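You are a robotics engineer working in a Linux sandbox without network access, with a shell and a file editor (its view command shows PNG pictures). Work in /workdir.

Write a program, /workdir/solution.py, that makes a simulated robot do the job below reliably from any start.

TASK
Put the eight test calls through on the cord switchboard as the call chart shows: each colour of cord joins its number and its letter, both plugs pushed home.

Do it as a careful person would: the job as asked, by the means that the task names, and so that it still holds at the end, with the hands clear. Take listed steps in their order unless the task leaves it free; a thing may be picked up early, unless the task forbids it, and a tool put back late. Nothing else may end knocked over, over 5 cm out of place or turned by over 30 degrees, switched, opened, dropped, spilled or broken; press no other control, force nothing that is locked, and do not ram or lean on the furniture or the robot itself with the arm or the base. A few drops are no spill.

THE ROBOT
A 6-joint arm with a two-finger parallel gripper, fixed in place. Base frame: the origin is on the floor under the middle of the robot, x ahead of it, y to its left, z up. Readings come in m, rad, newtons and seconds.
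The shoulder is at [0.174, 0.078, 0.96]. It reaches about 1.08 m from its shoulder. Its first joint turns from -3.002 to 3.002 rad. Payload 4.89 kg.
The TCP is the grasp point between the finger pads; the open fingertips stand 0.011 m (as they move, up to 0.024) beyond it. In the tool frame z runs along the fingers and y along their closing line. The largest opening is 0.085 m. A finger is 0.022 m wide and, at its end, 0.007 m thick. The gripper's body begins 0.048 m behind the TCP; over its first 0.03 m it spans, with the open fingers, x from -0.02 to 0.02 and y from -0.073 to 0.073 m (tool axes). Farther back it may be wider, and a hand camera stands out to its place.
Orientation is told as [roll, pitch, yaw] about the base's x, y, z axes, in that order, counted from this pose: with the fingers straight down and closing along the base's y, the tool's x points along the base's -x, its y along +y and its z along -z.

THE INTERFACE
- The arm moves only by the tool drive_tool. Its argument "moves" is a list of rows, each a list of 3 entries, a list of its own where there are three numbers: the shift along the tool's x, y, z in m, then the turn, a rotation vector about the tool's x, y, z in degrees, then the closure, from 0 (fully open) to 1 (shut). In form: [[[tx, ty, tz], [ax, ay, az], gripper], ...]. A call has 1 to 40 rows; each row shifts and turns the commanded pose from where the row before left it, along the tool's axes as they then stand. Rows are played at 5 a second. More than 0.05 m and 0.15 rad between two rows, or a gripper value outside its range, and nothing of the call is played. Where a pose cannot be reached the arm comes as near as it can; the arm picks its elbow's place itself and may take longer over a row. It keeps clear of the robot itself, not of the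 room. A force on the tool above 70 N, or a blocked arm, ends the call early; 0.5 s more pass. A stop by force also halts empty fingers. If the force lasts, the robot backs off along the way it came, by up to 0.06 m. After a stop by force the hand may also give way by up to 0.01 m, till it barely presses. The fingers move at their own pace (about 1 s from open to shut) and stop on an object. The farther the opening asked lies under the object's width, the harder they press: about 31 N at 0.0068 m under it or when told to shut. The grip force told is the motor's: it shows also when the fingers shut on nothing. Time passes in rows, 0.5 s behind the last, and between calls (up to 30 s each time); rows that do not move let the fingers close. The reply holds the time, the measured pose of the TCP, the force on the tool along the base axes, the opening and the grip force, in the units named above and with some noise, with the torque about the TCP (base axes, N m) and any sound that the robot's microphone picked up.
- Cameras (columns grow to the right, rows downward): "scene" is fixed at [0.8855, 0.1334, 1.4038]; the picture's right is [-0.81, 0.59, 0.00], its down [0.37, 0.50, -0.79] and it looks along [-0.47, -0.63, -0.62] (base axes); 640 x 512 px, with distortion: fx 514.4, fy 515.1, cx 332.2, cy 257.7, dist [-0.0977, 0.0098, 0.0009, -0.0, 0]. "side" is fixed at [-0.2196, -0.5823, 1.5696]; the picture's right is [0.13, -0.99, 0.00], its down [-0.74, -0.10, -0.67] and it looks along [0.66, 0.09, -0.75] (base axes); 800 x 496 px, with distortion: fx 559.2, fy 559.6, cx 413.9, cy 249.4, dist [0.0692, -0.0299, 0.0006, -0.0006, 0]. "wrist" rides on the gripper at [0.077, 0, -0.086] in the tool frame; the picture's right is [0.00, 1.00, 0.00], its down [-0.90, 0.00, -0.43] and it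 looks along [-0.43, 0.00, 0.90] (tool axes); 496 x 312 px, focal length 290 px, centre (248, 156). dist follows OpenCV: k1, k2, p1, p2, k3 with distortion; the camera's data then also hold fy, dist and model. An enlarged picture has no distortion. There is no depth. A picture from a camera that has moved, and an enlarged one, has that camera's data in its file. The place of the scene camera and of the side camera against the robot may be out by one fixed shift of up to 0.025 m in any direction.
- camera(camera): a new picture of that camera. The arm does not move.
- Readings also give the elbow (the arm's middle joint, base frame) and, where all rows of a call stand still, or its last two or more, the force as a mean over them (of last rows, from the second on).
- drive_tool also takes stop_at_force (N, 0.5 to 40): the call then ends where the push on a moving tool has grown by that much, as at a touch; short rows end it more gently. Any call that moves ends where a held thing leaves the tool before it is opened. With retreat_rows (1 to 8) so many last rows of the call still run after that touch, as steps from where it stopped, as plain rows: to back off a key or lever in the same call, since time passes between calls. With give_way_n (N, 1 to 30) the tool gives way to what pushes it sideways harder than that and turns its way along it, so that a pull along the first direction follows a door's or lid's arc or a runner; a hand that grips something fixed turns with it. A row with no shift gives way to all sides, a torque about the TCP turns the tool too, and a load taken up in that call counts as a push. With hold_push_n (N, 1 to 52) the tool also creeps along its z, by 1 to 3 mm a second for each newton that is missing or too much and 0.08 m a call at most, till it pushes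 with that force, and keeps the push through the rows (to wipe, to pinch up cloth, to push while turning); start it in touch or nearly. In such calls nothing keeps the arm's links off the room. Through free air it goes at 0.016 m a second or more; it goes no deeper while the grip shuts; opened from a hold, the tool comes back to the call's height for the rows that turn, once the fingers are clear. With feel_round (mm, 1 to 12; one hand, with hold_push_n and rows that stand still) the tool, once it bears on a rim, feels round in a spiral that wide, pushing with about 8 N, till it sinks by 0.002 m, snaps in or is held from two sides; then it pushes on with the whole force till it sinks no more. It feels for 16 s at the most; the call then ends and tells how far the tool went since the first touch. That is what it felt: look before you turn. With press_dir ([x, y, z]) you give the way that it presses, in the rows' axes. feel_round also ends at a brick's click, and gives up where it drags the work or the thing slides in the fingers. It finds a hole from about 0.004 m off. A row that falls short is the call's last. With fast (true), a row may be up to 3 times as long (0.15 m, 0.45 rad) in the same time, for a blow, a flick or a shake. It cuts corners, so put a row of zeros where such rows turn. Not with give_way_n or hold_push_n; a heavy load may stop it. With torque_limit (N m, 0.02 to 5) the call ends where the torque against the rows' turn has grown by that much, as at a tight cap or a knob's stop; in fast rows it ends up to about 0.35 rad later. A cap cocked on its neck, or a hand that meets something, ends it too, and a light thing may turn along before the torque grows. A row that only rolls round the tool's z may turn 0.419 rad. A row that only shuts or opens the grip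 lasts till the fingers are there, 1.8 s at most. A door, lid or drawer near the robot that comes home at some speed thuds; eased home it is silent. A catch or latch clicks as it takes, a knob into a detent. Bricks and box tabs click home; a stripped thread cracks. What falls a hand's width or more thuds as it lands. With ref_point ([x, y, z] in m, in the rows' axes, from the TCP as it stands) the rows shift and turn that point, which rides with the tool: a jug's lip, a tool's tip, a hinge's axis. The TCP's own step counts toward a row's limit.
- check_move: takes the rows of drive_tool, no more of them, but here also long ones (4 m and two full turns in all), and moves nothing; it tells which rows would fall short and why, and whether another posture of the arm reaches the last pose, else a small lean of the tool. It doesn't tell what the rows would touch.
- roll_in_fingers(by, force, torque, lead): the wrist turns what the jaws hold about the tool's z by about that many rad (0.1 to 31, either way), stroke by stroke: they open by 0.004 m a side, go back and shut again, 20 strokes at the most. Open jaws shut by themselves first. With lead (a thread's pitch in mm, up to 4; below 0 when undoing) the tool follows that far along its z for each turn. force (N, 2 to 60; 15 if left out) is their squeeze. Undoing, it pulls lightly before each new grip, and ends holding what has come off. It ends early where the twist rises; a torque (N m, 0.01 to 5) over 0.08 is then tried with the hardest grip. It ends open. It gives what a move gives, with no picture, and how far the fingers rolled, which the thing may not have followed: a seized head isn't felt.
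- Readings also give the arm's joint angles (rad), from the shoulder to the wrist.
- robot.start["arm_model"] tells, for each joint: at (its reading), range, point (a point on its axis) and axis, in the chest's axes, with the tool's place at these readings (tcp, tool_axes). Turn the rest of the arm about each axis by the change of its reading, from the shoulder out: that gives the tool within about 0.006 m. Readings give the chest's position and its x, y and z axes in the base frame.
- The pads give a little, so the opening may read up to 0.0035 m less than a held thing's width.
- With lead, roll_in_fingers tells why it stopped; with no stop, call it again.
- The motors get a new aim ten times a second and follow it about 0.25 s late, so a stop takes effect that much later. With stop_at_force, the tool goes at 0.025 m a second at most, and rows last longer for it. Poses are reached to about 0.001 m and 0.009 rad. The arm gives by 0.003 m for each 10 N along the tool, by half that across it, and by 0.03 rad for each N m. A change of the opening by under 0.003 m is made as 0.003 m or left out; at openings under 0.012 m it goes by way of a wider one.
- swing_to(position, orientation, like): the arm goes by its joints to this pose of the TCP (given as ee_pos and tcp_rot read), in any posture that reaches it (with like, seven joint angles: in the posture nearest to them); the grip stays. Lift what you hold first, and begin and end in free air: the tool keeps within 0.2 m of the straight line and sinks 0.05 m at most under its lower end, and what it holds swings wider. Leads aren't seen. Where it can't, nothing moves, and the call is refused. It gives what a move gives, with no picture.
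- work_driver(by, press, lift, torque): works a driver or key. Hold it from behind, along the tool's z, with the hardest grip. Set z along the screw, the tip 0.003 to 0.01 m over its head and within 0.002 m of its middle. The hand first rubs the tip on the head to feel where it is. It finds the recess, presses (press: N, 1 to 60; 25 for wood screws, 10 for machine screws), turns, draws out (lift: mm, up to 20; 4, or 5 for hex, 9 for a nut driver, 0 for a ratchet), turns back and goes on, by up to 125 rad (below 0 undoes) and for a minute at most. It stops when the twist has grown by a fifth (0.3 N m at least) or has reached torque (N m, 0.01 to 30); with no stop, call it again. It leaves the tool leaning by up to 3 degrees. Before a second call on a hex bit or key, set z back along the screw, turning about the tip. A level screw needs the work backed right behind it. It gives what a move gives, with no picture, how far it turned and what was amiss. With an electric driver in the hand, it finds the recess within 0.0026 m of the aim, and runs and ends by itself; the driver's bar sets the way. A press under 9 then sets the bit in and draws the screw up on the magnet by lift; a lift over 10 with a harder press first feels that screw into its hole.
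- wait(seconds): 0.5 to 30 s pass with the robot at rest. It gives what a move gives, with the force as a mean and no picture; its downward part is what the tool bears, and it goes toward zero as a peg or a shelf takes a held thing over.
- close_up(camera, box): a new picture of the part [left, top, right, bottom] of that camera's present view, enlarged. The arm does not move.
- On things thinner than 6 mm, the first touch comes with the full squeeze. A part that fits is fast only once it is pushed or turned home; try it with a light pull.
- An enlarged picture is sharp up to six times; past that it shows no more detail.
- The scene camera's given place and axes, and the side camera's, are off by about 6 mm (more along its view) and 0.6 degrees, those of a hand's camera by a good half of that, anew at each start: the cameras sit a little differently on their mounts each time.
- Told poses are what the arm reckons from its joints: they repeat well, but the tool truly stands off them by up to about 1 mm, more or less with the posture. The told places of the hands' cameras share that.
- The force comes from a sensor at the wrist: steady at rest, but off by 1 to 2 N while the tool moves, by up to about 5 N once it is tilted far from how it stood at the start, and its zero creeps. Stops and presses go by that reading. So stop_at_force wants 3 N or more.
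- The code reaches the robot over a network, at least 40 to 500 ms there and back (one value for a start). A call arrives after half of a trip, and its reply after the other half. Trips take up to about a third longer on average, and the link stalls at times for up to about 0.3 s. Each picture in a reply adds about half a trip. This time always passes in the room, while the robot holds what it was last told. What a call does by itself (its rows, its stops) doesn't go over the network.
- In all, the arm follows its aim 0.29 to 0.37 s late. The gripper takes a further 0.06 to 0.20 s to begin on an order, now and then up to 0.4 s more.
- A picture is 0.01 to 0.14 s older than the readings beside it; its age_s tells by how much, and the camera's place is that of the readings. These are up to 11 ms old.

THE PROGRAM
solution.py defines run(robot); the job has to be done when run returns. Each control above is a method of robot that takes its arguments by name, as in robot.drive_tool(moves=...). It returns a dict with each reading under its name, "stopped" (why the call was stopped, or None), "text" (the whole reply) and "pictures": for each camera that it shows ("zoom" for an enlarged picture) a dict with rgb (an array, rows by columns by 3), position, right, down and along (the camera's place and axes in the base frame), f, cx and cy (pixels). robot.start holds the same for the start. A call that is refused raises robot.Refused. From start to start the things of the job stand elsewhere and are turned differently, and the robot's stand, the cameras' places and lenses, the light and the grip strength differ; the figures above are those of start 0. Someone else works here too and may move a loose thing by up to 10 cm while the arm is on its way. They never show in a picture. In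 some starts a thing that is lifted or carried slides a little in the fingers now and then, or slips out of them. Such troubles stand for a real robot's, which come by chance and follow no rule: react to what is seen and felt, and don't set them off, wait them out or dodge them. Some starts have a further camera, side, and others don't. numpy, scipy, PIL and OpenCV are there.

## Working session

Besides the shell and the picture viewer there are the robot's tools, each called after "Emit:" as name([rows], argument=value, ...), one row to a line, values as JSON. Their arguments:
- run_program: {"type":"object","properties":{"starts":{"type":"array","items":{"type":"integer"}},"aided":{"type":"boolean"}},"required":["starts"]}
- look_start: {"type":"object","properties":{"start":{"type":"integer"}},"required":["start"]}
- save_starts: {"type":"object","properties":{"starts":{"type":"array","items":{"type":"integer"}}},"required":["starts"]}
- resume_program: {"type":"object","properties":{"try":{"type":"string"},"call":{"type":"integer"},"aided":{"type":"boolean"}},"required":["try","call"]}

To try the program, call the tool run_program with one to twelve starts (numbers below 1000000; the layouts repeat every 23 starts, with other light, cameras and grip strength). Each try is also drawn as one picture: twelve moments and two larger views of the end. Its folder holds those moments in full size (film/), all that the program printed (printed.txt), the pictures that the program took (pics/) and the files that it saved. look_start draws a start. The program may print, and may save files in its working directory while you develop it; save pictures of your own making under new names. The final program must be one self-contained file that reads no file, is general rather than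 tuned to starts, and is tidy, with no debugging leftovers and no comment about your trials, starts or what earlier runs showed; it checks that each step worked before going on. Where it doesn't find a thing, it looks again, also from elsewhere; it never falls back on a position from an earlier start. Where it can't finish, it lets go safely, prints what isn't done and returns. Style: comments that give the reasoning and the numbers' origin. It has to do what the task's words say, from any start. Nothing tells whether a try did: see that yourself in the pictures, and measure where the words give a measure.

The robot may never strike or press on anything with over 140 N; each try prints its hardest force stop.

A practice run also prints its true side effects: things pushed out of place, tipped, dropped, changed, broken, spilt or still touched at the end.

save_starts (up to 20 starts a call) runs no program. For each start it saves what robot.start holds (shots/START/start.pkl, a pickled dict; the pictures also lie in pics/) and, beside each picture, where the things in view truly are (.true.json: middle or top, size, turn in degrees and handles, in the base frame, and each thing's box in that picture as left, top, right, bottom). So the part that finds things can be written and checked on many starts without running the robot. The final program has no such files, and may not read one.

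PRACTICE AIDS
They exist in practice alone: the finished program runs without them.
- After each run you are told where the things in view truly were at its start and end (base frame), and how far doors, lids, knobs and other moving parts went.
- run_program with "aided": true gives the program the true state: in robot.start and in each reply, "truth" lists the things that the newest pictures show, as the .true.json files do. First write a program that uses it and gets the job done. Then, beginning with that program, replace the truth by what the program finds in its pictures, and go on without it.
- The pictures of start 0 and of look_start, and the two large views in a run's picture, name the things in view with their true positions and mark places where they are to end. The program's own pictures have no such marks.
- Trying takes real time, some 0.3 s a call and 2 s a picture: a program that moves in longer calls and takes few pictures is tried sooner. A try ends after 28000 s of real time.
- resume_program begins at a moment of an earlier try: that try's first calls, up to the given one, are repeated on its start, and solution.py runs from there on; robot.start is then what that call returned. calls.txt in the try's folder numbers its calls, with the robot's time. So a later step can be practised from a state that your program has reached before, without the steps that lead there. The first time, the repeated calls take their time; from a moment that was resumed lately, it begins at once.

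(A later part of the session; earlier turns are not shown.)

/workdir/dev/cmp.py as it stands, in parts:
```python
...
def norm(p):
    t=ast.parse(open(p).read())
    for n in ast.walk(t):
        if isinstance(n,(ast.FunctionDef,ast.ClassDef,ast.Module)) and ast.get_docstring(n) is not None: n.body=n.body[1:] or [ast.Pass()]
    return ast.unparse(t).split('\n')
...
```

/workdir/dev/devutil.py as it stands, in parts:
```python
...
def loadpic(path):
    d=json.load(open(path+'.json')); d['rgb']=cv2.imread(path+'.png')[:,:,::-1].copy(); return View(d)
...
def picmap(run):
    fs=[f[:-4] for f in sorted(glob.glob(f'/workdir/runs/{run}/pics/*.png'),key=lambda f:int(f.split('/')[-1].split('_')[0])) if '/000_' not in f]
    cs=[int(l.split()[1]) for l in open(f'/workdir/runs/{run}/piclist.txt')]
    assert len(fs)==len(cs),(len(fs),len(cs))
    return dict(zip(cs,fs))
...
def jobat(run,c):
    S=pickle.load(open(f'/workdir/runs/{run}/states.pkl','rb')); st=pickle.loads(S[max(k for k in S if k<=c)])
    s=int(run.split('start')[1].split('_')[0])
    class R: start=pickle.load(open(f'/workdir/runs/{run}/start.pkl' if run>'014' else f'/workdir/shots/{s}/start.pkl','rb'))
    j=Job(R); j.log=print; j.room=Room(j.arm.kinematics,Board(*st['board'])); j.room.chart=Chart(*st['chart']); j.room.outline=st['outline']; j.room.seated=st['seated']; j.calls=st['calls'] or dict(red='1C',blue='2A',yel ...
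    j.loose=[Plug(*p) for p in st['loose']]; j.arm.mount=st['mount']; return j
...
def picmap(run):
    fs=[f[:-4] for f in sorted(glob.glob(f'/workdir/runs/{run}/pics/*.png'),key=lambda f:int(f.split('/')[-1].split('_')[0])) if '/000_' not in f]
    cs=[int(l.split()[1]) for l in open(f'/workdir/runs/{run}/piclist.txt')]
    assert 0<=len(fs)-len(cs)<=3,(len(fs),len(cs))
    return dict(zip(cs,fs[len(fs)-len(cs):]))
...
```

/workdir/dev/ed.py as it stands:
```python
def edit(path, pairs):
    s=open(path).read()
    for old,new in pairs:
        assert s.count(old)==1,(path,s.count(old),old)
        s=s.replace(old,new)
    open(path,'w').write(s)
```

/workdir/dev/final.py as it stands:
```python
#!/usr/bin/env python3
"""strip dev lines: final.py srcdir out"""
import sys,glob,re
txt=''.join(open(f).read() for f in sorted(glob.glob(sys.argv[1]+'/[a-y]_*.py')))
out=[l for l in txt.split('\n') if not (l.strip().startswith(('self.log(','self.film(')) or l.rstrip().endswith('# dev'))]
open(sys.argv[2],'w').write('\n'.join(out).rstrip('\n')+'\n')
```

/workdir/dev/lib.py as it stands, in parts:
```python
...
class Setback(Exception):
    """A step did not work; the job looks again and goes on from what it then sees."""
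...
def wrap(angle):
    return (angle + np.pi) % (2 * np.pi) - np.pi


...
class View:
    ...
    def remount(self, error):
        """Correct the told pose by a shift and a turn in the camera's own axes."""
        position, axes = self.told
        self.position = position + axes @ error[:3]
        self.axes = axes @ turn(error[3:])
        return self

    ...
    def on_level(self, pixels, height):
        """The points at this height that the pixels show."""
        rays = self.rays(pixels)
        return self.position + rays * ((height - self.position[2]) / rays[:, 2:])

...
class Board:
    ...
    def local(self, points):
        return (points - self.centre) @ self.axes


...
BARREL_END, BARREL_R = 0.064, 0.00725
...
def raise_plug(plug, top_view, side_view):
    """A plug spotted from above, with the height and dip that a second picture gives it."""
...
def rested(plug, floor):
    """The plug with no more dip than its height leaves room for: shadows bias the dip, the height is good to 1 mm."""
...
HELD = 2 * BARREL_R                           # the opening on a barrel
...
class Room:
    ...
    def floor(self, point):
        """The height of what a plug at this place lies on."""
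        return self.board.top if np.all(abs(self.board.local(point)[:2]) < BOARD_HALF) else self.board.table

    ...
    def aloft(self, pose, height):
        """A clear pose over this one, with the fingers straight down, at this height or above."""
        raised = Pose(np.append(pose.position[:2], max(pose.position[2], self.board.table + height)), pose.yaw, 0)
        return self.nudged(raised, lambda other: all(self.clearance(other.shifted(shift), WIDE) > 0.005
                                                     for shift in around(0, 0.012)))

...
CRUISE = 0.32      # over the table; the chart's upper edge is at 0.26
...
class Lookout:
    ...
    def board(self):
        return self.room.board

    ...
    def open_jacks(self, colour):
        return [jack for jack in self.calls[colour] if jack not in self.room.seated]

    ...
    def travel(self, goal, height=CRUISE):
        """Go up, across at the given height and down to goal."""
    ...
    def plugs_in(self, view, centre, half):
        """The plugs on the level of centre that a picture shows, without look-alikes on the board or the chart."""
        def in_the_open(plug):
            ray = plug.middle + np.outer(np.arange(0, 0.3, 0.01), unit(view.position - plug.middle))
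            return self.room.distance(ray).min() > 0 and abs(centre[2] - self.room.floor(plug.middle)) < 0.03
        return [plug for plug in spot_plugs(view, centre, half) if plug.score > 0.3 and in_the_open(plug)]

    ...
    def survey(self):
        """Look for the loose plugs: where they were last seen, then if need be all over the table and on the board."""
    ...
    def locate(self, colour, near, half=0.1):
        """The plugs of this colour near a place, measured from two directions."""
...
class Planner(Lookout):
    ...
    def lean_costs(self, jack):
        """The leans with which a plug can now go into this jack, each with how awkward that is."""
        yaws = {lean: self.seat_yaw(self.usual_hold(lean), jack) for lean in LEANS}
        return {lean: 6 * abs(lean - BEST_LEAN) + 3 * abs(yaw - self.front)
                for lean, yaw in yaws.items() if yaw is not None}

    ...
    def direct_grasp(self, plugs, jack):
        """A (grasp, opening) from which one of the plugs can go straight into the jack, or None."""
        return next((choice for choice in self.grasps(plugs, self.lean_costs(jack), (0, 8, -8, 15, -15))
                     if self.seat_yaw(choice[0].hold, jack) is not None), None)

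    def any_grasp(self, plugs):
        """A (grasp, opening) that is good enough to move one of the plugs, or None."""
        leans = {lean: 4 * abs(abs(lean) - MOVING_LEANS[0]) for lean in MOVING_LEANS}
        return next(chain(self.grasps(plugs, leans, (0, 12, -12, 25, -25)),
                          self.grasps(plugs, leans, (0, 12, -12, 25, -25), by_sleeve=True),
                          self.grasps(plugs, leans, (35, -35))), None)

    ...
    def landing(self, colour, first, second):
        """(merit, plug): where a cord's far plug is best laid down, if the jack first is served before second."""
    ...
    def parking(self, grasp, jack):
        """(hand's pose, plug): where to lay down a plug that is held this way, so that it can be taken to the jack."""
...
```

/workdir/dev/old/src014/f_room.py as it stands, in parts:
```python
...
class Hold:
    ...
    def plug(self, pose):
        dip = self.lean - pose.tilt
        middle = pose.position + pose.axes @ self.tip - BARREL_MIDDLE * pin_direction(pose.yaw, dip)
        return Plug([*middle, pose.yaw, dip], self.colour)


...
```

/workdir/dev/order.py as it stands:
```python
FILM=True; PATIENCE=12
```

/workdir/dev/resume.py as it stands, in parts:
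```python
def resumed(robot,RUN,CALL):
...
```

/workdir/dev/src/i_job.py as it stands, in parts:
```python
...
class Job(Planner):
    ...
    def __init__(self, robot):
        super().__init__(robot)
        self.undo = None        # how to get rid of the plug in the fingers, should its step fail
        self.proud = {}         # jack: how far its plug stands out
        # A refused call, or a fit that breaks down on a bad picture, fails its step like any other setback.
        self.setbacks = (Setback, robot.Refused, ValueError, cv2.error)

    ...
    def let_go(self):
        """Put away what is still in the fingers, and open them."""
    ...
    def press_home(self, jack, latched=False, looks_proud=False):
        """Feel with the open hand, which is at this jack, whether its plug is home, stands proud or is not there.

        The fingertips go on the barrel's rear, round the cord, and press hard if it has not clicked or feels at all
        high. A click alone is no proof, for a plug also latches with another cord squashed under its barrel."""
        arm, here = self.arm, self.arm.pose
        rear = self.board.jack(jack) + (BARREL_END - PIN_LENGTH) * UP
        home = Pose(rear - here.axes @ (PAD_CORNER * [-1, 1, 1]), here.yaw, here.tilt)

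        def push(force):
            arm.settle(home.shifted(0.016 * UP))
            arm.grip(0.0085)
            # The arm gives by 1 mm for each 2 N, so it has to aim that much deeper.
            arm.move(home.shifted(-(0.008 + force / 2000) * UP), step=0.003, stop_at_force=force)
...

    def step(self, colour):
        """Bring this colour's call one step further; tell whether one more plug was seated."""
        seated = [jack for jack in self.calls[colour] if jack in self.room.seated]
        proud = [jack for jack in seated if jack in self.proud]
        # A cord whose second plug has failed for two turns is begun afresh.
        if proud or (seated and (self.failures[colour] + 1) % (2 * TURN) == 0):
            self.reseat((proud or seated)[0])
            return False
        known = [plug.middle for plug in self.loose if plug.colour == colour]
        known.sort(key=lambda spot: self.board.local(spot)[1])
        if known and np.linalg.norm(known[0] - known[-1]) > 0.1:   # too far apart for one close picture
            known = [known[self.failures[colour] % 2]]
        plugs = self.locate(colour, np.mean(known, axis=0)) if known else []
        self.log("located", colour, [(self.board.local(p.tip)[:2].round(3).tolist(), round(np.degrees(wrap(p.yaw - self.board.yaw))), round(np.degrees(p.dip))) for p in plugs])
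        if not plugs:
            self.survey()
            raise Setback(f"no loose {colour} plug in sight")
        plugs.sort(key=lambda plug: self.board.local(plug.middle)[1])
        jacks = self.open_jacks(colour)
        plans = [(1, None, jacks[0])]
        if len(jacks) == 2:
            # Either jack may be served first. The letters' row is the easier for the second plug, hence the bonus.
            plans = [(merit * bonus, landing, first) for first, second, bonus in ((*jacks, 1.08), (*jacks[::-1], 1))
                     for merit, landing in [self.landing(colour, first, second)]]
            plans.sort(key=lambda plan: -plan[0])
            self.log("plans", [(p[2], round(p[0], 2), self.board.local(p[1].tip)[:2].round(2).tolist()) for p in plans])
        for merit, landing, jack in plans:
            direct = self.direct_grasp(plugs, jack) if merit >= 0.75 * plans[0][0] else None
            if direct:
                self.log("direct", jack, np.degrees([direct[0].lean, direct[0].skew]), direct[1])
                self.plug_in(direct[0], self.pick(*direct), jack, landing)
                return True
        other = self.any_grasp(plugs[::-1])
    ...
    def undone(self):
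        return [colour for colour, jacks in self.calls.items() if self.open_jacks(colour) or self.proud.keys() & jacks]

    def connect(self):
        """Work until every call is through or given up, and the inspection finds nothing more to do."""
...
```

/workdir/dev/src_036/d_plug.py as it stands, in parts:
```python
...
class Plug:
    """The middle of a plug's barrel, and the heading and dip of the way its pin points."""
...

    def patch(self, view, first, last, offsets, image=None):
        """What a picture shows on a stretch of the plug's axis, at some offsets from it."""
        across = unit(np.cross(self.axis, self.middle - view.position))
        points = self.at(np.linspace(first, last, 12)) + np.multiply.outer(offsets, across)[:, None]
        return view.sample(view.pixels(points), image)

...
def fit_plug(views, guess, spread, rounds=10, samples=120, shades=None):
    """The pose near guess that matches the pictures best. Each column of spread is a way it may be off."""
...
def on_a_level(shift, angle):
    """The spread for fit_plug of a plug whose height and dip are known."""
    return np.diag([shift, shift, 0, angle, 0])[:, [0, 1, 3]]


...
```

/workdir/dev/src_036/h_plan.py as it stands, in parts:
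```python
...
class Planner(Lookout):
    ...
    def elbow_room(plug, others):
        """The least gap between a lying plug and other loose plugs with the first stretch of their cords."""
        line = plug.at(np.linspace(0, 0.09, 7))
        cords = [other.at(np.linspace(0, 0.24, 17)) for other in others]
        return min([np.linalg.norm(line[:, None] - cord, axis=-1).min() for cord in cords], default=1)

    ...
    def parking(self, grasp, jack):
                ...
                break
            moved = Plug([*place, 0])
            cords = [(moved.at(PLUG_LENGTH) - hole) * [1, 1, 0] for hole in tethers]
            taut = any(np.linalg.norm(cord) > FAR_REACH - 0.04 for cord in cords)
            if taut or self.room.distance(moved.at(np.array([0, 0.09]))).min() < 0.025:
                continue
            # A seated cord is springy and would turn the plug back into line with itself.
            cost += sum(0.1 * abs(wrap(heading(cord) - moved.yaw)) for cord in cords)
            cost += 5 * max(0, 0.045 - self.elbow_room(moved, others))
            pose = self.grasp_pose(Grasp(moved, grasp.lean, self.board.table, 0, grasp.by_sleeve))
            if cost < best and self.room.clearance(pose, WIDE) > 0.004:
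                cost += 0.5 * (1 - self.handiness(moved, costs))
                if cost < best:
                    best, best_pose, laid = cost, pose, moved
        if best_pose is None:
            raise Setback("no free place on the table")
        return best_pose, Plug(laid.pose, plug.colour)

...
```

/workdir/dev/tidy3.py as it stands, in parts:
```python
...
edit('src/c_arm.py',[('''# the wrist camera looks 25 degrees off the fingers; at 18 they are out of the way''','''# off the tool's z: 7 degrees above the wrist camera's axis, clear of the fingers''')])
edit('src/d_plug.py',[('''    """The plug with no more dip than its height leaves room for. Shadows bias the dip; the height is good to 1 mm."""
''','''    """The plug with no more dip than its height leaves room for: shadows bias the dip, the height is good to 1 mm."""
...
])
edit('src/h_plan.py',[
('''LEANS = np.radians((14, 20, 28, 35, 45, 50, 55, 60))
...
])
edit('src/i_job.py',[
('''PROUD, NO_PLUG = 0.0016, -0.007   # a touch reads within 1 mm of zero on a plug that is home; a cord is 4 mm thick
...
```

View /workdir/dev/m0.png

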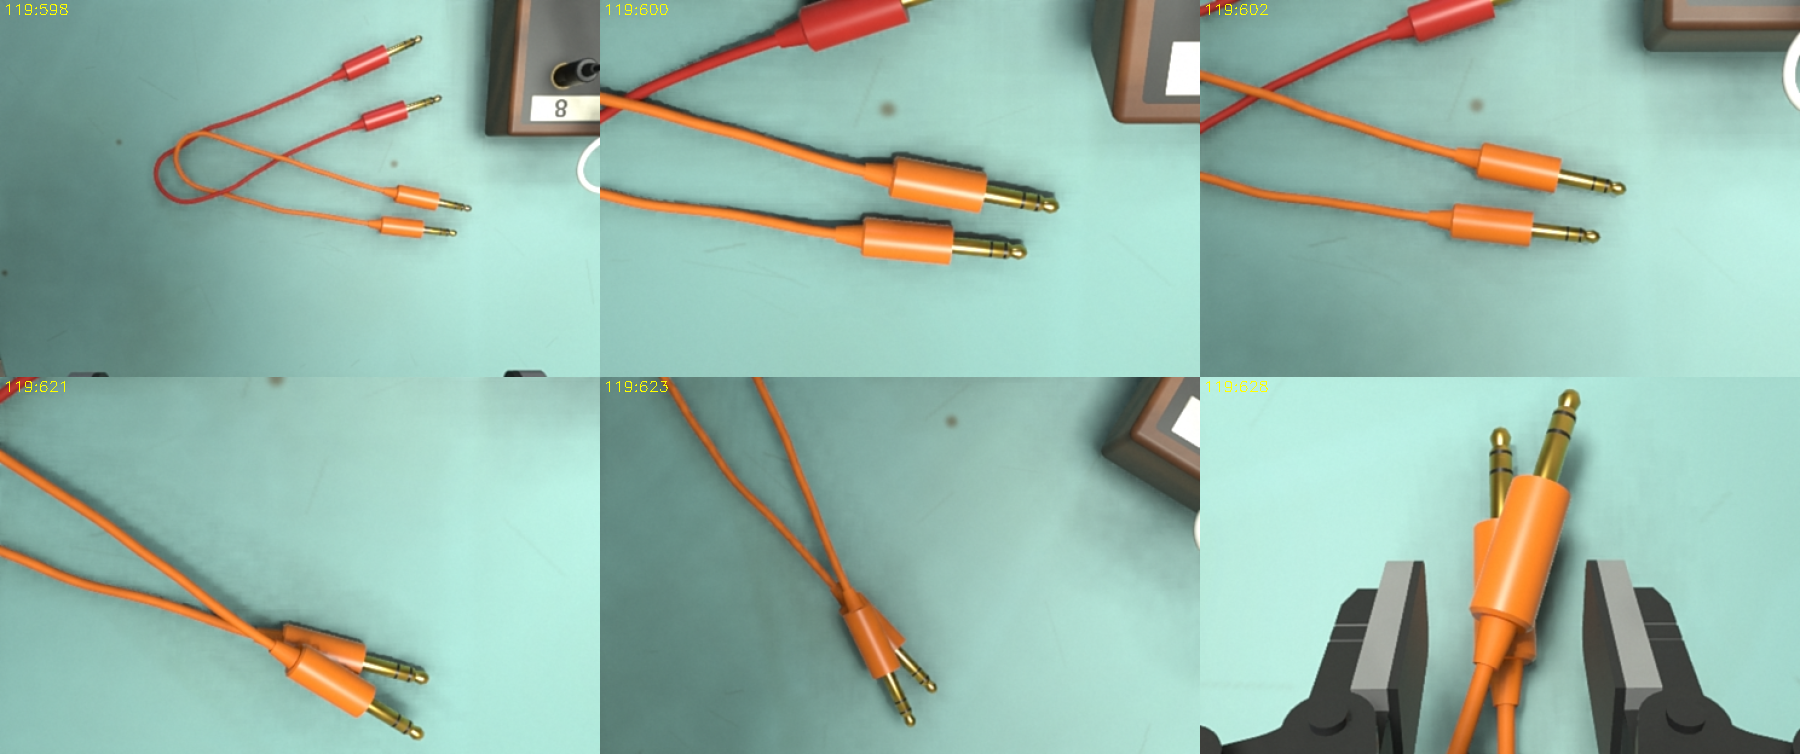

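```bash
cd /workdir/dev; cat > t54.py <<'E'
from devutil import *
run='037_start119'; j=jobat(run,596); m=picmap(run); b=j.board
L=lambda k: loadpic(m[k]).remount(j.arm.mount)
def show(p): return p.colour,(b.local(p.middle)+[0,0,0.06]).round(4).tolist(),round(np.degrees(wrap(p.yaw-b.yaw))),round(np.degrees(p.dip)),round(p.score,2),round(p.quality,2)
for s,t in((600,602),(621,623)):
    side,top=L(s),L(t); near=top.on_level(top.size/2,b.table+BARREL_R)[0]
    F=j.plugs_in(top,near,0.17); print(t,[show(p) for p in F])
    for i,p in enumerate(F):
        if p.colour=='orange':
            r=raise_plug(p,top,side); print('  raised',show(r)); 
            if r.quality>0.7*p.quality: F[i]=rested(r,b.table)
    if t==602:
        v=L(598); red=[p for p in j.plugs_in(v,near,0.27) if p.colour=='red']
    j.loose=[p for p in F if p.colour=='orange']+red; plugs=sorted([p for p in j.loose if p.colour=='orange'],key=lambda p:b.local(p.middle)[1])
    for jack in '6D':
        mer,land=j.landing('orange',jack,'6D'.replace(jack,'')); d=j.direct_grasp(plugs,jack); print(jack,round(mer,2),show(land),np.degrees(list(j.lean_costs(jack))),d and (np.degrees([d[0].lean,d[0].skew]),d[1]))
    g=j.any_grasp(plugs[::-1]); print('any',show(g[0].plug),np.degrees([g[0].lean,g[0].skew]),g[0].by_sleeve,g[1])
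    for jack in '6D': print(' park',show(j.parking(g[0],jack)[1]))
E
python3 t54.py; sed -n '603,619p' ../runs/037_start119/calls.txt | cut -c1-230
```

```text
603 1524.0 s drive_tool
604 1525.0 s drive_tool
605 1526.2 s wait
606 1527.5 s drive_tool
607 1527.6 s close_up
608 1529.0 s drive_tool
609 1530.3 s drive_tool
610 1532.2 s drive_tool
611 1533.6 s drive_tool
612 1539.7 s drive_tool
613 1543.7 s drive_tool
614 1546.8 s drive_tool
615 1548.3 s drive_tool
616 1549.5 s drive_tool
617 1559.0 s drive_tool
618 1562.9 s drive_tool
619 1563.1 s cameraTraceback (most recent call last):
  File "/workdir/dev/t54.py", line 2, in <module>
    run='037_start119'; j=jobat(run,596); m=picmap(run); b=j.board
                          ~~~~~^^^^^^^^^
  File "/workdir/dev/devutil.py", line 44, in jobat
    j=Job(R); j.log=print; j.room=Room(j.arm.kinematics,Board(*st['board'])); j.room.chart=Chart(*st['chart']); j.room.outline=st['outline']; j.room.seated=st['seated']; j.calls=st['calls'] or dict(red='1C',blue='2A',yellow='3F',green='4B',white='5H',orange='6D',purple='7E',black='8G')
  File "/workdir/dev/lib.py", line 1585, in __init__
    self.setbacks = (Setback, robot.Refused, ValueError, cv2.error)
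                              ^^^^^^^^^^^^^
AttributeError: type object 'R' has no attribute 'Refused'
```

```bash
cd /workdir/dev; sed -i 's/^    j=Job(R); j.log/    R.Refused=OSError; j=Job(R); j.log/' devutil.py; python3 t54.py
```

```text
602 [('orange', [-0.2269, -0.1219, 0.0072], -12, 0, np.float64(0.86), np.float64(0.86)), ('orange', [-0.2385, -0.1459, 0.0072], -7, 0, np.float64(0.86), np.float64(0.86))]
  raised ('orange', [-0.2271, -0.1219, 0.0078], -12, 1, np.float64(0.86), np.float64(0.85))
  raised ('orange', [-0.2386, -0.1459, 0.0078], -7, 1, np.float64(0.86), np.float64(0.85))
6 0.61 ('orange', [0.0835, -0.1785, 0.0073], -45, 0, 0.4, 0.4) [45. 50. 55. 60.] None
D 0.2 ('orange', [0.02, -0.168, 0.0073], -90, 0, 0.4, 0.4) [35. 45. 50. 55. 60.] None
any ('orange', [-0.2271, -0.1219, 0.0072], -12, 0, np.float64(0.86), 0.4) [20.  0.] True 0.014
 park ('orange', [-0.22, -0.2, 0.0073], -12, 0, 0.4, 0.4)
 park ('orange', [-0.22, -0.2, 0.0073], -12, 0, 0.4, 0.4)
623 [('orange', [-0.2294, -0.2025, 0.0072], -16, 0, np.float64(0.63), np.float64(0.63))]
  raised ('orange', [-0.2294, -0.2023, 0.0078], -17, 3, np.float64(0.63), np.float64(0.68))
6 0.61 ('orange', [0.0835, -0.1785, 0.0073], -45, 0, 0.4, 0.4) [45. 50. 55. 60.] (array([50.,  0.]), 0.03)
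D 0.2 ('orange', [0.02, -0.168, 0.0073], -90, 0, 0.4, 0.4) [35. 45. 50. 55. 60.] (array([50.,  0.]), 0.03)
any ('orange', [-0.2294, -0.2023, 0.0072], -17, 0, np.float64(0.63), 0.4) [-20.   0.] False 0.03
 park ('orange', [-0.2, -0.2, 0.0073], -17, 0, 0.4, 0.4)
 park ('orange', [-0.2, -0.2, 0.0073], -17, 0, 0.4, 0.4)
```

```bash
cd /workdir/dev; cat > e3.py <<'E'
from ed import edit
edit('src/h_plan.py',[
('''            cost += 5 * max(0, 0.045 - self.elbow_room(moved, others))
''','''            cost += 5 * max(0, 0.045 - self.elbow_room(moved, others))
            # Carried across another plug, it would sweep that along with its cord and come down on top of it.
            way = np.linspace(plug.pose, moved.pose, 2 + int(np.linalg.norm(moved.middle - plug.middle) / HELD))
            cost += 0.15 * (cost < best and any(self.elbow_room(Plug(pose), others) < HELD for pose in way))
''')])
edit('src/i_job.py',[
('''            raise Setback(f"no loose {colour} plug in sight")
''','''            raise Setback(f"no loose {colour} plug in sight")
        if len(plugs) < len(known):
            # Its partner may be right under it. So that the fingers cannot take both, they first try a barrel higher.
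            self.loose.remove(plugs[0])
            plugs = [plugs[0].stacked(self.room.floor(plugs[0].middle))]
            self.loose += plugs
'''),
('''        high. A click alone is no proof, for a plug also latches with another cord squashed under its barrel."""''',
'''        high. A click alone is no proof, for a plug also latches with another cord squashed under its barrel.
        looks_proud says that no picture has shown it home."""''')])
edit('src/d_plug.py',[
('''    def patch(self, view, first, last, offsets, image=None):
''','''    def stacked(self, floor):
        """This plug, no lower than it would lie on another's barrel, a little off its crown."""
        return Plug([*self.middle[:2], max(self.middle[2], floor + 2.8 * BARREL_R), self.yaw, self.dip], self.colour)

    def patch(self, view, first, last, offsets, image=None):
''')])
E
python3 e3.py; ./build.sh; python3 t54.py | grep -A2 any; cat >> t54.py <<'E'
v=L(628)
for p in (plugs[0],plugs[0].stacked(b.table)):
    s=fit_plug([v],p,on_a_level(0.0025,0.05)); print(show(s))
s=fit_plug([v],plugs[0].stacked(b.table),np.diag([0.003,0.003,0.004,0.05,0.1]),rounds=15,samples=300); print(show(s))
s=fit_plug([v,side,top],plugs[0].stacked(b.table),np.diag([0.003,0.003,0.004,0.05,0.1]),rounds=15,samples=300); print(show(s))
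E
python3 t54.py | tail -4; cat exp40.py
```

```text
any ('orange', [-0.2271, -0.1219, 0.0072], -12, 0, np.float64(0.86), 0.4) [20.  0.] True 0.014
 park ('orange', [-0.2, -0.1, 0.0073], -12, 0, 0.4, 0.4)
 park ('orange', [-0.2, -0.1, 0.0073], -12, 0, 0.4, 0.4)
--
any ('orange', [-0.2294, -0.2023, 0.0072], -17, 0, np.float64(0.63), 0.4) [-20.   0.] False 0.03
 park ('orange', [-0.2, -0.2, 0.0073], -17, 0, 0.4, 0.4)
 park ('orange', [-0.2, -0.2, 0.0073], -17, 0, 0.4, 0.4)
('orange', [-0.2295, -0.2029, 0.0072], -16, 0, 0.4, np.float64(0.63))
('orange', [-0.236, -0.2019, 0.0203], -15, 0, 0.4, np.float64(0.53))
('orange', [-0.2295, -0.2029, 0.011], -16, 5, 0.4, np.float64(0.63))
('orange', [-0.229, -0.2029, 0.0069], -16, 2, 0.4, np.float64(0.65))
def run(robot):
    self=resumed(robot,'037_start115',775); arm=self.arm; jack='E'
    self.return_to(jack); here=arm.pose
    rear = self.board.jack(jack) + (BARREL_END - PIN_LENGTH) * UP
    home = Pose(rear - here.axes @ (PAD_CORNER * [-1, 1, 1]), here.yaw, here.tilt)
    def push(force):
        arm.settle(home.shifted(0.016 * UP)); arm.grip(0.0085)
        arm.move(home.shifted(-(0.008 + force / 2000) * UP), step=0.003, stop_at_force=force)
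        height = arm.position[2] - home.position[2]; print(force,round(height*1000,2),arm.force,arm.reading['t'])
        arm.move(home.shifted(height * UP)); arm.grip(RELEASED)
    push(5); push(40); push(5); arm.rest(10); push(5); arm.rest(30); push(5); push(40); self.withdraw(0.09)
    print(self.not_shown_home([jack]))
    self.proud[jack]=0.002
    for k in range(3):
        self.reseat(jack); print(self.proud,self.not_shown_home([jack]))
        if not self.proud: break
    print(open('log.txt').read())
```

```bash
cd /workdir/dev; cat > e4.py <<'E'
from ed import edit
edit('src/i_job.py',[
('''        known = [plug.middle for plug in self.loose if plug.colour == colour]
        known.sort(key=lambda spot: self.board.local(spot)[1])
        if known and np.linalg.norm(known[0] - known[-1]) > 0.1:   # too far apart for one close picture
            known = [known[self.failures[colour] % 2]]
        plugs = self.locate(colour, np.mean(known, axis=0)) if known else []
        self.log("located", colour, [(self.board.local(p.tip)[:2].round(3).tolist(), round(np.degrees(wrap(p.yaw - self.board.yaw))), round(np.degrees(p.dip))) for p in plugs])
        if not plugs:
            self.survey()
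            raise Setback(f"no loose {colour} plug in sight")
        if len(plugs) < len(known):
            # Its partner may be right under it. So that the fingers cannot take both, they first try a barrel higher.
            self.loose.remove(plugs[0])
            plugs = [plugs[0].stacked(self.room.floor(plugs[0].middle))]
            self.loose += plugs
        plugs.sort(key=lambda plug: self.board.local(plug.middle)[1])
        jacks = self.open_jacks(colour)
''','''        plugs, jacks = self.candidates(colour), self.open_jacks(colour)
'''),
('''    def step(self, colour):
''','''    def candidates(self, colour):
        """The loose plugs of this colour to choose from, as a new look shows them, the furthest back first."""
        known = [plug.middle for plug in self.loose if plug.colour == colour]
        known.sort(key=lambda spot: self.board.local(spot)[1])
        apart = known and np.linalg.norm(known[0] - known[-1]) > 0.1   # too far for one close picture
        if apart:
            known = [known[self.failures[colour] % 2]]
        plugs = self.locate(colour, np.mean(known, axis=0)) if known else []
        self.log("located", colour, [(self.board.local(p.tip)[:2].round(3).tolist(), round(np.degrees(wrap(p.yaw - self.board.yaw))), round(np.degrees(p.dip))) for p in plugs])
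        if not plugs:
            self.survey()
            raise Setback(f"no loose {colour} plug in sight")
        # Two plugs that lie on each other look like one. The fingers must not take both, so they first try the top.
        if len(plugs) < len(self.open_jacks(colour)) and not apart and colour not in self.tried_high:
            self.tried_high.add(colour)
            plugs = [plugs[0].stacked(self.room.floor(plugs[0].middle))]
            self.loose = [plug for plug in self.loose if plug.colour != colour] + plugs
        return sorted(plugs, key=lambda plug: self.board.local(plug.middle)[1])

    def step(self, colour):
'''),
('''        self.undo = None        # how to get rid of the plug in the fingers, should its step fail
        self.proud = {}         # jack: how far its plug stands out
''','''        self.undo = None          # how to get rid of the plug in the fingers, should its step fail
        self.proud = {}           # jack: how far its plug stands out
        self.tried_high = set()   # the colours whose plugs have been felt for as if one lay on the other
''')])
E
python3 e4.py; cat > exp41.py <<'E'
def run(robot):
    self=resumed(robot,'037_start119',618); self.failures['red']=4
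    try:
        self.connect(); self.let_go(); self.travel(self.room.aloft(self.arm.pose, CRUISE)); print(self.undone())
    finally: print(open('log.txt').read()[:5000])
E
./build.sh order.py dbg.py resume.py exp41.py
```

```text
(no output)
```

Emit:
resume_program(try="037_start119", call=618)

```text
start 119: the program ran to its end; ended at 2017 s after 177 calls; force stops 0; side effects: none; picture: runs/040_start119/film.png
truly, at the start (base frame, m): red patch cord middle [0.175, -0.71, 0.744]; red patch plug middle [0.217, -0.593, 0.747], turned -29.0 degrees; red patch plug middle [0.254, -0.615, 0.747], turned -35.0 degrees; blue patch cord middle [0.751, -0.227, 0.743]; blue patch plug middle [0.647, -0.293, 0.747], turned 133.0 degrees; blue patch plug middle [0.677, -0.325, 0.747], turned 133.0 degrees; yellow patch cord middle [0.343, -0.692, 0.743]; yellow patch plug middle [0.43, -0.601, 0.747], turned 110.0 degrees; yellow patch plug middle [0.445, -0.642, 0.747], turned -70.0 degrees; green patch cord middle [0.627, -0.077, 0.745]; green patch plug middle [0.528, -0.151, 0.747], turned 136.0 degrees; green patch plug middle [0.546, -0.167, 0.747], turned 130.0 degrees; white patch cord middle [0.813, -0.261, 0.743]; white patch plug middle [0.714, -0.335, 0.747], turned -44.0 degrees; white patch plug middle [0.745, -0.365, 0.747], turned 137.0 degrees; orange patch cord middle [0.21, -0.717, 0.745]
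truly, at the end (base frame, m): red patch cord middle [0.499, -0.416, 0.867]; red patch plug middle [0.547, -0.364, 0.807], turned -54.0 degrees; red patch plug middle [0.441, -0.357, 0.807], turned -108.0 degrees; blue patch cord middle [0.567, -0.355, 0.826]; blue patch plug middle [0.515, -0.388, 0.807], turned 134.0 degrees; blue patch plug middle [0.504, -0.308, 0.807], turned -126.0 degrees; yellow patch cord middle [0.454, -0.462, 0.832]; yellow patch plug middle [0.346, -0.43, 0.807], turned -66.0 degrees; yellow patch plug middle [0.483, -0.413, 0.807], turned -56.0 degrees; green patch cord middle [0.519, -0.397, 0.851]; green patch plug middle [0.452, -0.437, 0.807], turned -49.0 degrees; green patch plug middle [0.472, -0.333, 0.807], turned -176.0 degrees; white patch cord middle [0.363, -0.524, 0.85]; white patch plug middle [0.282, -0.479, 0.807], turned 75.0 degrees; white patch plug middle [0.42, -0.462, 0.807], turned 121.0 degrees; orange patch cord middle [0.453, -0.468, 0.855]
t1598] survey red0.65 red0.62 ora0.60 covered {'orange'}
[642 t1605]   raise 0.73 0.76 z 13.7 dip 2.0
[642 t1605] located orange [([-0.187, -0.235], -35, 1)]
[642 t1605] plans [('6', np.float64(0.66), [0.12, -0.21]), ('D', np.float64(0.2), [0.02, -0.22])]
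[642 t1605] direct 6 [50.0, 0.0] 0.03
[648 t1621] pregrasp [0.4, -0.61, 0.0] 0.4 q 0.77
[651 t1626] grip 0.0147 33.8
[657 t1665]   gauge [0.76] [0.56, 0.91, 0.84] nod 0.4
[661 t1669]   gauge [0.62, 0.67, 0.67] [0.88, 0.58, 0.83] nod -0.1
[663 t1682] enter 10.0 ring None
[664 t1685] push 32.7 30 snap lean 50
[671 t1695]   touch 6 [-0.39, 0.46, -0.48] None 0.0093
[676 t1708] furniture 0.94 0.3 chart 0.96
[680 t1712]   raise 0.87 0.88 z 0.5 dip 1.9
[680 t1712] located orange [([0.149, -0.196], -18, 0)]
[680 t1712] direct D [45.0, 0.0] 0.03
[685 t1724] pregrasp [-0.19, -1.12, 0.0] 0.5 q 0.91
[688 t1729] grip 0.0153 33.0
[691 t1748]   gauge [0.81] [-0.83, 0.43, 0.11] nod 0.8
[695 t1753]   gauge [0.67, 0.67, 0.67] [0.47, 0.67, 0.37] nod 1.1
[697 t1766] enter 10.8 ring [0.0, 0.14]
[698 t1768] push 34.7 28 snap lean 45
[705 t1778]   touch D [0.08, -0.15, -0.47] None 0.0093
[710 t1792] furniture 0.94 0.3 chart 1.00
[712 t1795] survey red0.71 red0.70 covered set()
[716 t1800]   raise 0.89 0.84 z -1.2 dip -1.9
[716 t1800]   raise 0.87 0.86 z -0.6 dip -1.3
[716 t1800] located red [([-0.215, -0.004], 84, 0), ([-0.271, 0.0], 89, 0)]
[716 t1800] plans [('1', np.float64(0.9), [0.38, 0.03]), ('C', np.float64(0.21), [0.31, 0.03])]
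[716 t1800] direct 1 [45.0, 0.0] 0.03
[721 t1810] pregrasp [0.34, 0.26, 0.0] 0.0 q 0.91
[724 t1815] grip 0.0144 33.2
[731 t1862]   gauge [0.76] [0.22, -0.58, 0.23] nod 0.1
[735 t1867]   gauge [0.81] [-0.22, -0.4, 0.28] nod 0.8
[737 t1880] enter 10.3 ring None
[738 t1882] push 30.9 34 snap lean 45
[745 t1892]   touch 1 [-0.35, 0.26, -0.47] None 0.0084
[750 t1905] furniture 0.91 0.2 chart 0.95
[754 t1910]   raise 0.89 0.86 z -0.2 dip 0.2
[754 t1910] located red [([0.339, 0.012], 35, 0)]
[754 t1910] direct C [50.0, 0.0] 0.03
[759 t1920] pregrasp [0.27, -0.07, 0.0] -0.2 q 0.91
[762 t1926] grip 0.0153 32.6
[765 t1945]   gauge [0.81] [-1.23, -0.52, 0.14] nod 0.5
[769 t1950]   gauge [0.86] [-1.02, -0.33, 0.27] nod 0.1
[771 t1962] enter 10.8 ring [-0.02, 0.25]
[772 t1965] push 33.8 30 snap lean 50
[779 t1975]   touch C [0.25, -0.37, -0.38] None 0.0093
[784 t1988] furniture 0.90 0.4 chart 0.93
[786 t1992]   unseen (0.3, -1, -1) ['4']
[788 t1997]   unseen (0.3, -1, -1) ['8']
[792 t2008] doubtful [] of 16
```

```bash
cd /workdir/dev; rm -rf src_041; cp -r src src_041; python3 final.py src /tmp/new.py; awk 'length>120 {print FILENAME": "FNR": "length}' /tmp/new.py; python3 reg.py; cp /tmp/new.py ../solution.py; cp /tmp/new.py final_041.py; wc -l ../solution.py; grep -n -i "start [0-9]\|trial\|debug\|pickle\|open(" ../solution.py; diff final_036.py ../solution.py
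```

```text
undefined top x
undefined top row
unused def run
035_start45 [False, True, True, True, True]
({'red': ('1', 'C'), 'blue': ('2', 'A'), 'yellow': ('3', 'F'), 'green': ('4', 'B'), 'white': ('5', 'H'), 'orange': ('6', 'D'), 'purple': ('7', 'E'), 'black': ('8', 'G')}, np.float64(0.9880229830741882))
({'red': ('1', 'C'), 'blue': ('2', 'A'), 'yellow': ('3', 'F'), 'green': ('4', 'B'), 'white': ('5', 'H'), 'orange': ('6', 'D'), 'purple': ('7', 'E'), 'black': ('8', 'G')}, np.float64(0.9880229830741882), array([0.98519766, 1.0105578 , 1.0042446 ], dtype=float32))
035_start60 [False, True, True, True, True]
({'red': ('1', 'C'), 'blue': ('2', 'A'), 'yellow': ('3', 'F'), 'green': ('4', 'B'), 'white': ('5', 'H'), 'orange': ('6', 'D'), 'purple': ('7', 'E'), 'black': ('8', 'G')}, np.float64(0.9761639833450317))
({'red': ('1', 'C'), 'blue': ('2', 'A'), 'yellow': ('3', 'F'), 'green': ('4', 'B'), 'white': ('5', 'H'), 'orange': ('6', 'D'), 'purple': ('7', 'E'), 'black': ('8', 'G')}, np.float64(0.9761639833450317), array([0.964063 , 0.9945017, 1.0414352], dtype=float32))
1956 ../solution.py
1300:        def in_the_open(plug):
1303:        return [plug for plug in spot_plugs(view, centre, half) if plug.score > 0.3 and in_the_open(plug)]
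396a397
>         self.cast = np.ones(3, np.float32)      # and its gains for red, green and blue
462a464,467
>     def corrected(self, picture):
>         """A picture of the wrist camera without that camera's errors."""
>         return View({**picture, "rgb": picture["rgb"] / self.cast}).remount(self.mount)
> 
464,465c469,470
<         view = View(self.robot.camera(camera=camera)["pictures"][camera])
<         return view.remount(self.mount) if camera == "wrist" else view
---
>         picture = self.robot.camera(camera=camera)["pictures"][camera]
>         return self.corrected(picture) if camera == "wrist" else View(picture)
467,473c472,476
<     def zoom(self, points, camera="wrist"):
<         """An enlarged picture that shows these points, as far as the camera sees them."""
<         whole = View(self.robot.start["pictures"][camera])
<         if camera == "wrist":
<             whole.told = (self.position + self.axes @ self.camera[0], self.axes @ self.camera[1])
<             whole.remount(self.mount)
<         pixels = whole.pixels(np.reshape(points, (-1, 3)))
---
>     def zoom(self, points):
>         """An enlarged picture that shows these points, as far as the wrist camera sees them."""
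>         whole = View(self.robot.start["pictures"]["wrist"])
>         whole.told = (self.position + self.axes @ self.camera[0], self.axes @ self.camera[1])
>         pixels = whole.remount(self.mount).pixels(np.reshape(points, (-1, 3)))
477,478c480
<         view = View(self.robot.close_up(camera=camera, box=box)["pictures"]["zoom"])
<         return view.remount(self.mount) if camera == "wrist" else view
---
>         return self.corrected(self.robot.close_up(camera="wrist", box=box)["pictures"]["zoom"])
563a566,569
>     def stacked(self, floor):
>         """This plug, no lower than it would lie on another's barrel, a little off its crown."""
>         return Plug([*self.middle[:2], max(self.middle[2], floor + 2.8 * BARREL_R), self.yaw, self.dip], self.colour)
> 
854a861
> PAPER = np.array([1.02, 1.0, 0.91])   # the paper's red, green and blue in plain light, for which HUES and brass hold
915c922
<     """{colour: (number, letter)} and the weakest match of a character with the board's labels."""
---
>     """{colour: (number, letter)}, the weakest match of a character with the board's labels, and the colour cast."""
930,935c937,944
<     colours = []
<     for cell in CELLS:
<         strip = plane_grid(chart.at(cell + [0, BAR_RISE]), chart.right, chart.up, (0.03, 0.002), 0.002)
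<         bar, paper = (np.median(view.sample(view.pixels(strip + rise * chart.up)), axis=(0, 1)) for rise in (0, 0.012))
<         colours.append(colour_name(bar, paper))
<     return dict(zip(colours, zip(*jacks))), weakest
---
>     strips = [plane_grid(chart.at(cell + [0, BAR_RISE]), chart.right, chart.up, (0.03, 0.002), 0.002) for cell in CELLS]
>     bars, papers = ([np.median(view.sample(view.pixels(strip + rise * chart.up)), axis=(0, 1)) for strip in strips]
>                     for rise in (0, 0.012))
>     # Light and camera may tint a picture so much that purple looks blue. The paper shows by how much.
>     cast = np.median(papers, axis=0) / PAPER
>     cast = np.float32(cast / cast.mean())
>     colours = [colour_name(bar / cast, paper / cast) for bar, paper in zip(bars, papers)]
>     return dict(zip(colours, zip(*jacks))), weakest, cast
1266c1275
<             calls, weakest = read_chart(self.face_chart(distance), self.room.chart, self.board, labels)
---
>             calls, weakest, cast = read_chart(self.face_chart(distance), self.room.chart, self.board, labels)
1268c1277
<                 self.calls = calls
---
>                 self.calls, self.arm.cast = calls, cast
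1528a1538,1540
>             # Carried across another plug, it would sweep that along with its cord and come down on top of it.
>             way = np.linspace(plug.pose, moved.pose, 2 + int(np.linalg.norm(moved.middle - plug.middle) / HELD))
>             cost += 0.15 * (cost < best and any(self.elbow_room(Plug(pose), others) < HELD for pose in way))
1556c1568
< PROUD = 0.0016     # a touch reads within 1 mm of zero on a plug that is home; a cord under it is 4 mm thick
---
> PROUD = 0.0009     # a touch reads within 0.8 mm of zero on a plug that is home, and 1.3 mm or more on a squashed cord
1568,1569c1580,1582
<         self.undo = None        # how to get rid of the plug in the fingers, should its step fail
<         self.proud = {}         # jack: how far its plug stands out
---
>         self.undo = None          # how to get rid of the plug in the fingers, should its step fail
>         self.proud = {}           # jack: how far its plug stands out
>         self.tried_high = set()   # the colours whose plugs have been felt for as if one lay on the other
1672,1673c1685,1686
<     def shake_off(self, hold, jack, yaw):
<         """Circle the pin just over the jack, so that no other cord is pinched under the barrel.
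---
>     def shake_off(self, mouth):
>         """Circle the pin just over the jack's mouth, so that no other cord is pinched under the barrel.
1677c1690
<         centre = self.upright(hold, self.board.jack(jack) + 0.003 * UP, yaw)
---
>         centre = mouth.shifted(0.003 * UP)
1683,1684c1696,1697
<         self.arm.move(centre.shifted(0.012 * UP), step=0.02)
<         self.arm.move(*way, centre, step=0.01, stop_at_force=7)
---
>         if not self.arm.move(*way, centre, step=0.01, stop_at_force=7):
>             self.arm.settle(centre.shifted(0.003 * UP))
1691,1692d1703
<         if self.room.seated:
<             self.shake_off(hold, jack, yaw)
1705c1716,1719
<             arm.move(mouth.shifted(0.006 * UP), mouth.shifted(-0.004 * UP), lined.shifted(-0.012 * UP),
---
>             # This comes last, for a loop would slip back under the barrel if that rose again.
>             if self.room.seated:
>                 self.shake_off(mouth)
>             arm.move(mouth.shifted(0.003 * UP), mouth.shifted(-0.004 * UP), lined.shifted(-0.012 * UP),
1729c1743
<     def press_home(self, jack, latched=False):
---
>     def press_home(self, jack, latched=False, looks_proud=False):
1733c1747,1748
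<         high. A click alone is no proof, for a plug also latches with another cord squashed under its barrel."""
---
>         high. A click alone is no proof, for a plug also latches with another cord squashed under its barrel.
>         looks_proud says that no picture has shown it home."""
1748,1749c1763,1764
<         high = push(5)
<         for allowed in (0.0005, PROUD, PROUD):
---
>         first = high = push(5)
>         for allowed in (PROUD / 2, PROUD, PROUD):
1756a1772,1774
>         # A plug that has risen again since it was pressed would do so once more.
>         elif looks_proud and first >= PROUD:
>             self.proud[jack] = high
1758c1776
<         elif high >= PROUD and (pressed > 0.0005 or self.not_shown_home([jack])):
---
>         elif high >= PROUD and (pressed > PROUD / 3 or self.not_shown_home([jack])):
1837a1856,1873
>     def candidates(self, colour):
>         """The loose plugs of this colour to choose from, as a new look shows them, the furthest back first."""
>         known = [plug.middle for plug in self.loose if plug.colour == colour]
>         known.sort(key=lambda spot: self.board.local(spot)[1])
>         apart = known and np.linalg.norm(known[0] - known[-1]) > 0.1   # too far for one close picture
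>         if apart:
>             known = [known[self.failures[colour] % 2]]
>         plugs = self.locate(colour, np.mean(known, axis=0)) if known else []
>         if not plugs:
>             self.survey()
>             raise Setback(f"no loose {colour} plug in sight")
>         # Two plugs that lie on each other look like one. The fingers must not take both, so they first try the top.
>         if len(plugs) < len(self.open_jacks(colour)) and not apart and colour not in self.tried_high:
>             self.tried_high.add(colour)
>             plugs = [plugs[0].stacked(self.room.floor(plugs[0].middle))]
>             self.loose = [plug for plug in self.loose if plug.colour != colour] + plugs
>         return sorted(plugs, key=lambda plug: self.board.local(plug.middle)[1])
> 
1846,1855c1882
<         known = [plug.middle for plug in self.loose if plug.colour == colour]
<         known.sort(key=lambda spot: self.board.local(spot)[1])
<         if known and np.linalg.norm(known[0] - known[-1]) > 0.1:   # too far apart for one close picture
<             known = [known[self.failures[colour] % 2]]
<         plugs = self.locate(colour, np.mean(known, axis=0)) if known else []
<         if not plugs:
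<             self.survey()
<             raise Setback(f"no loose {colour} plug in sight")
<         plugs.sort(key=lambda plug: self.board.local(plug.middle)[1])
<         jacks = self.open_jacks(colour)
---
>         plugs, jacks = self.candidates(colour), self.open_jacks(colour)
1892c1919
<                         self.press_home(jack)
---
>                         self.press_home(jack, latched=True, looks_proud=True)
```

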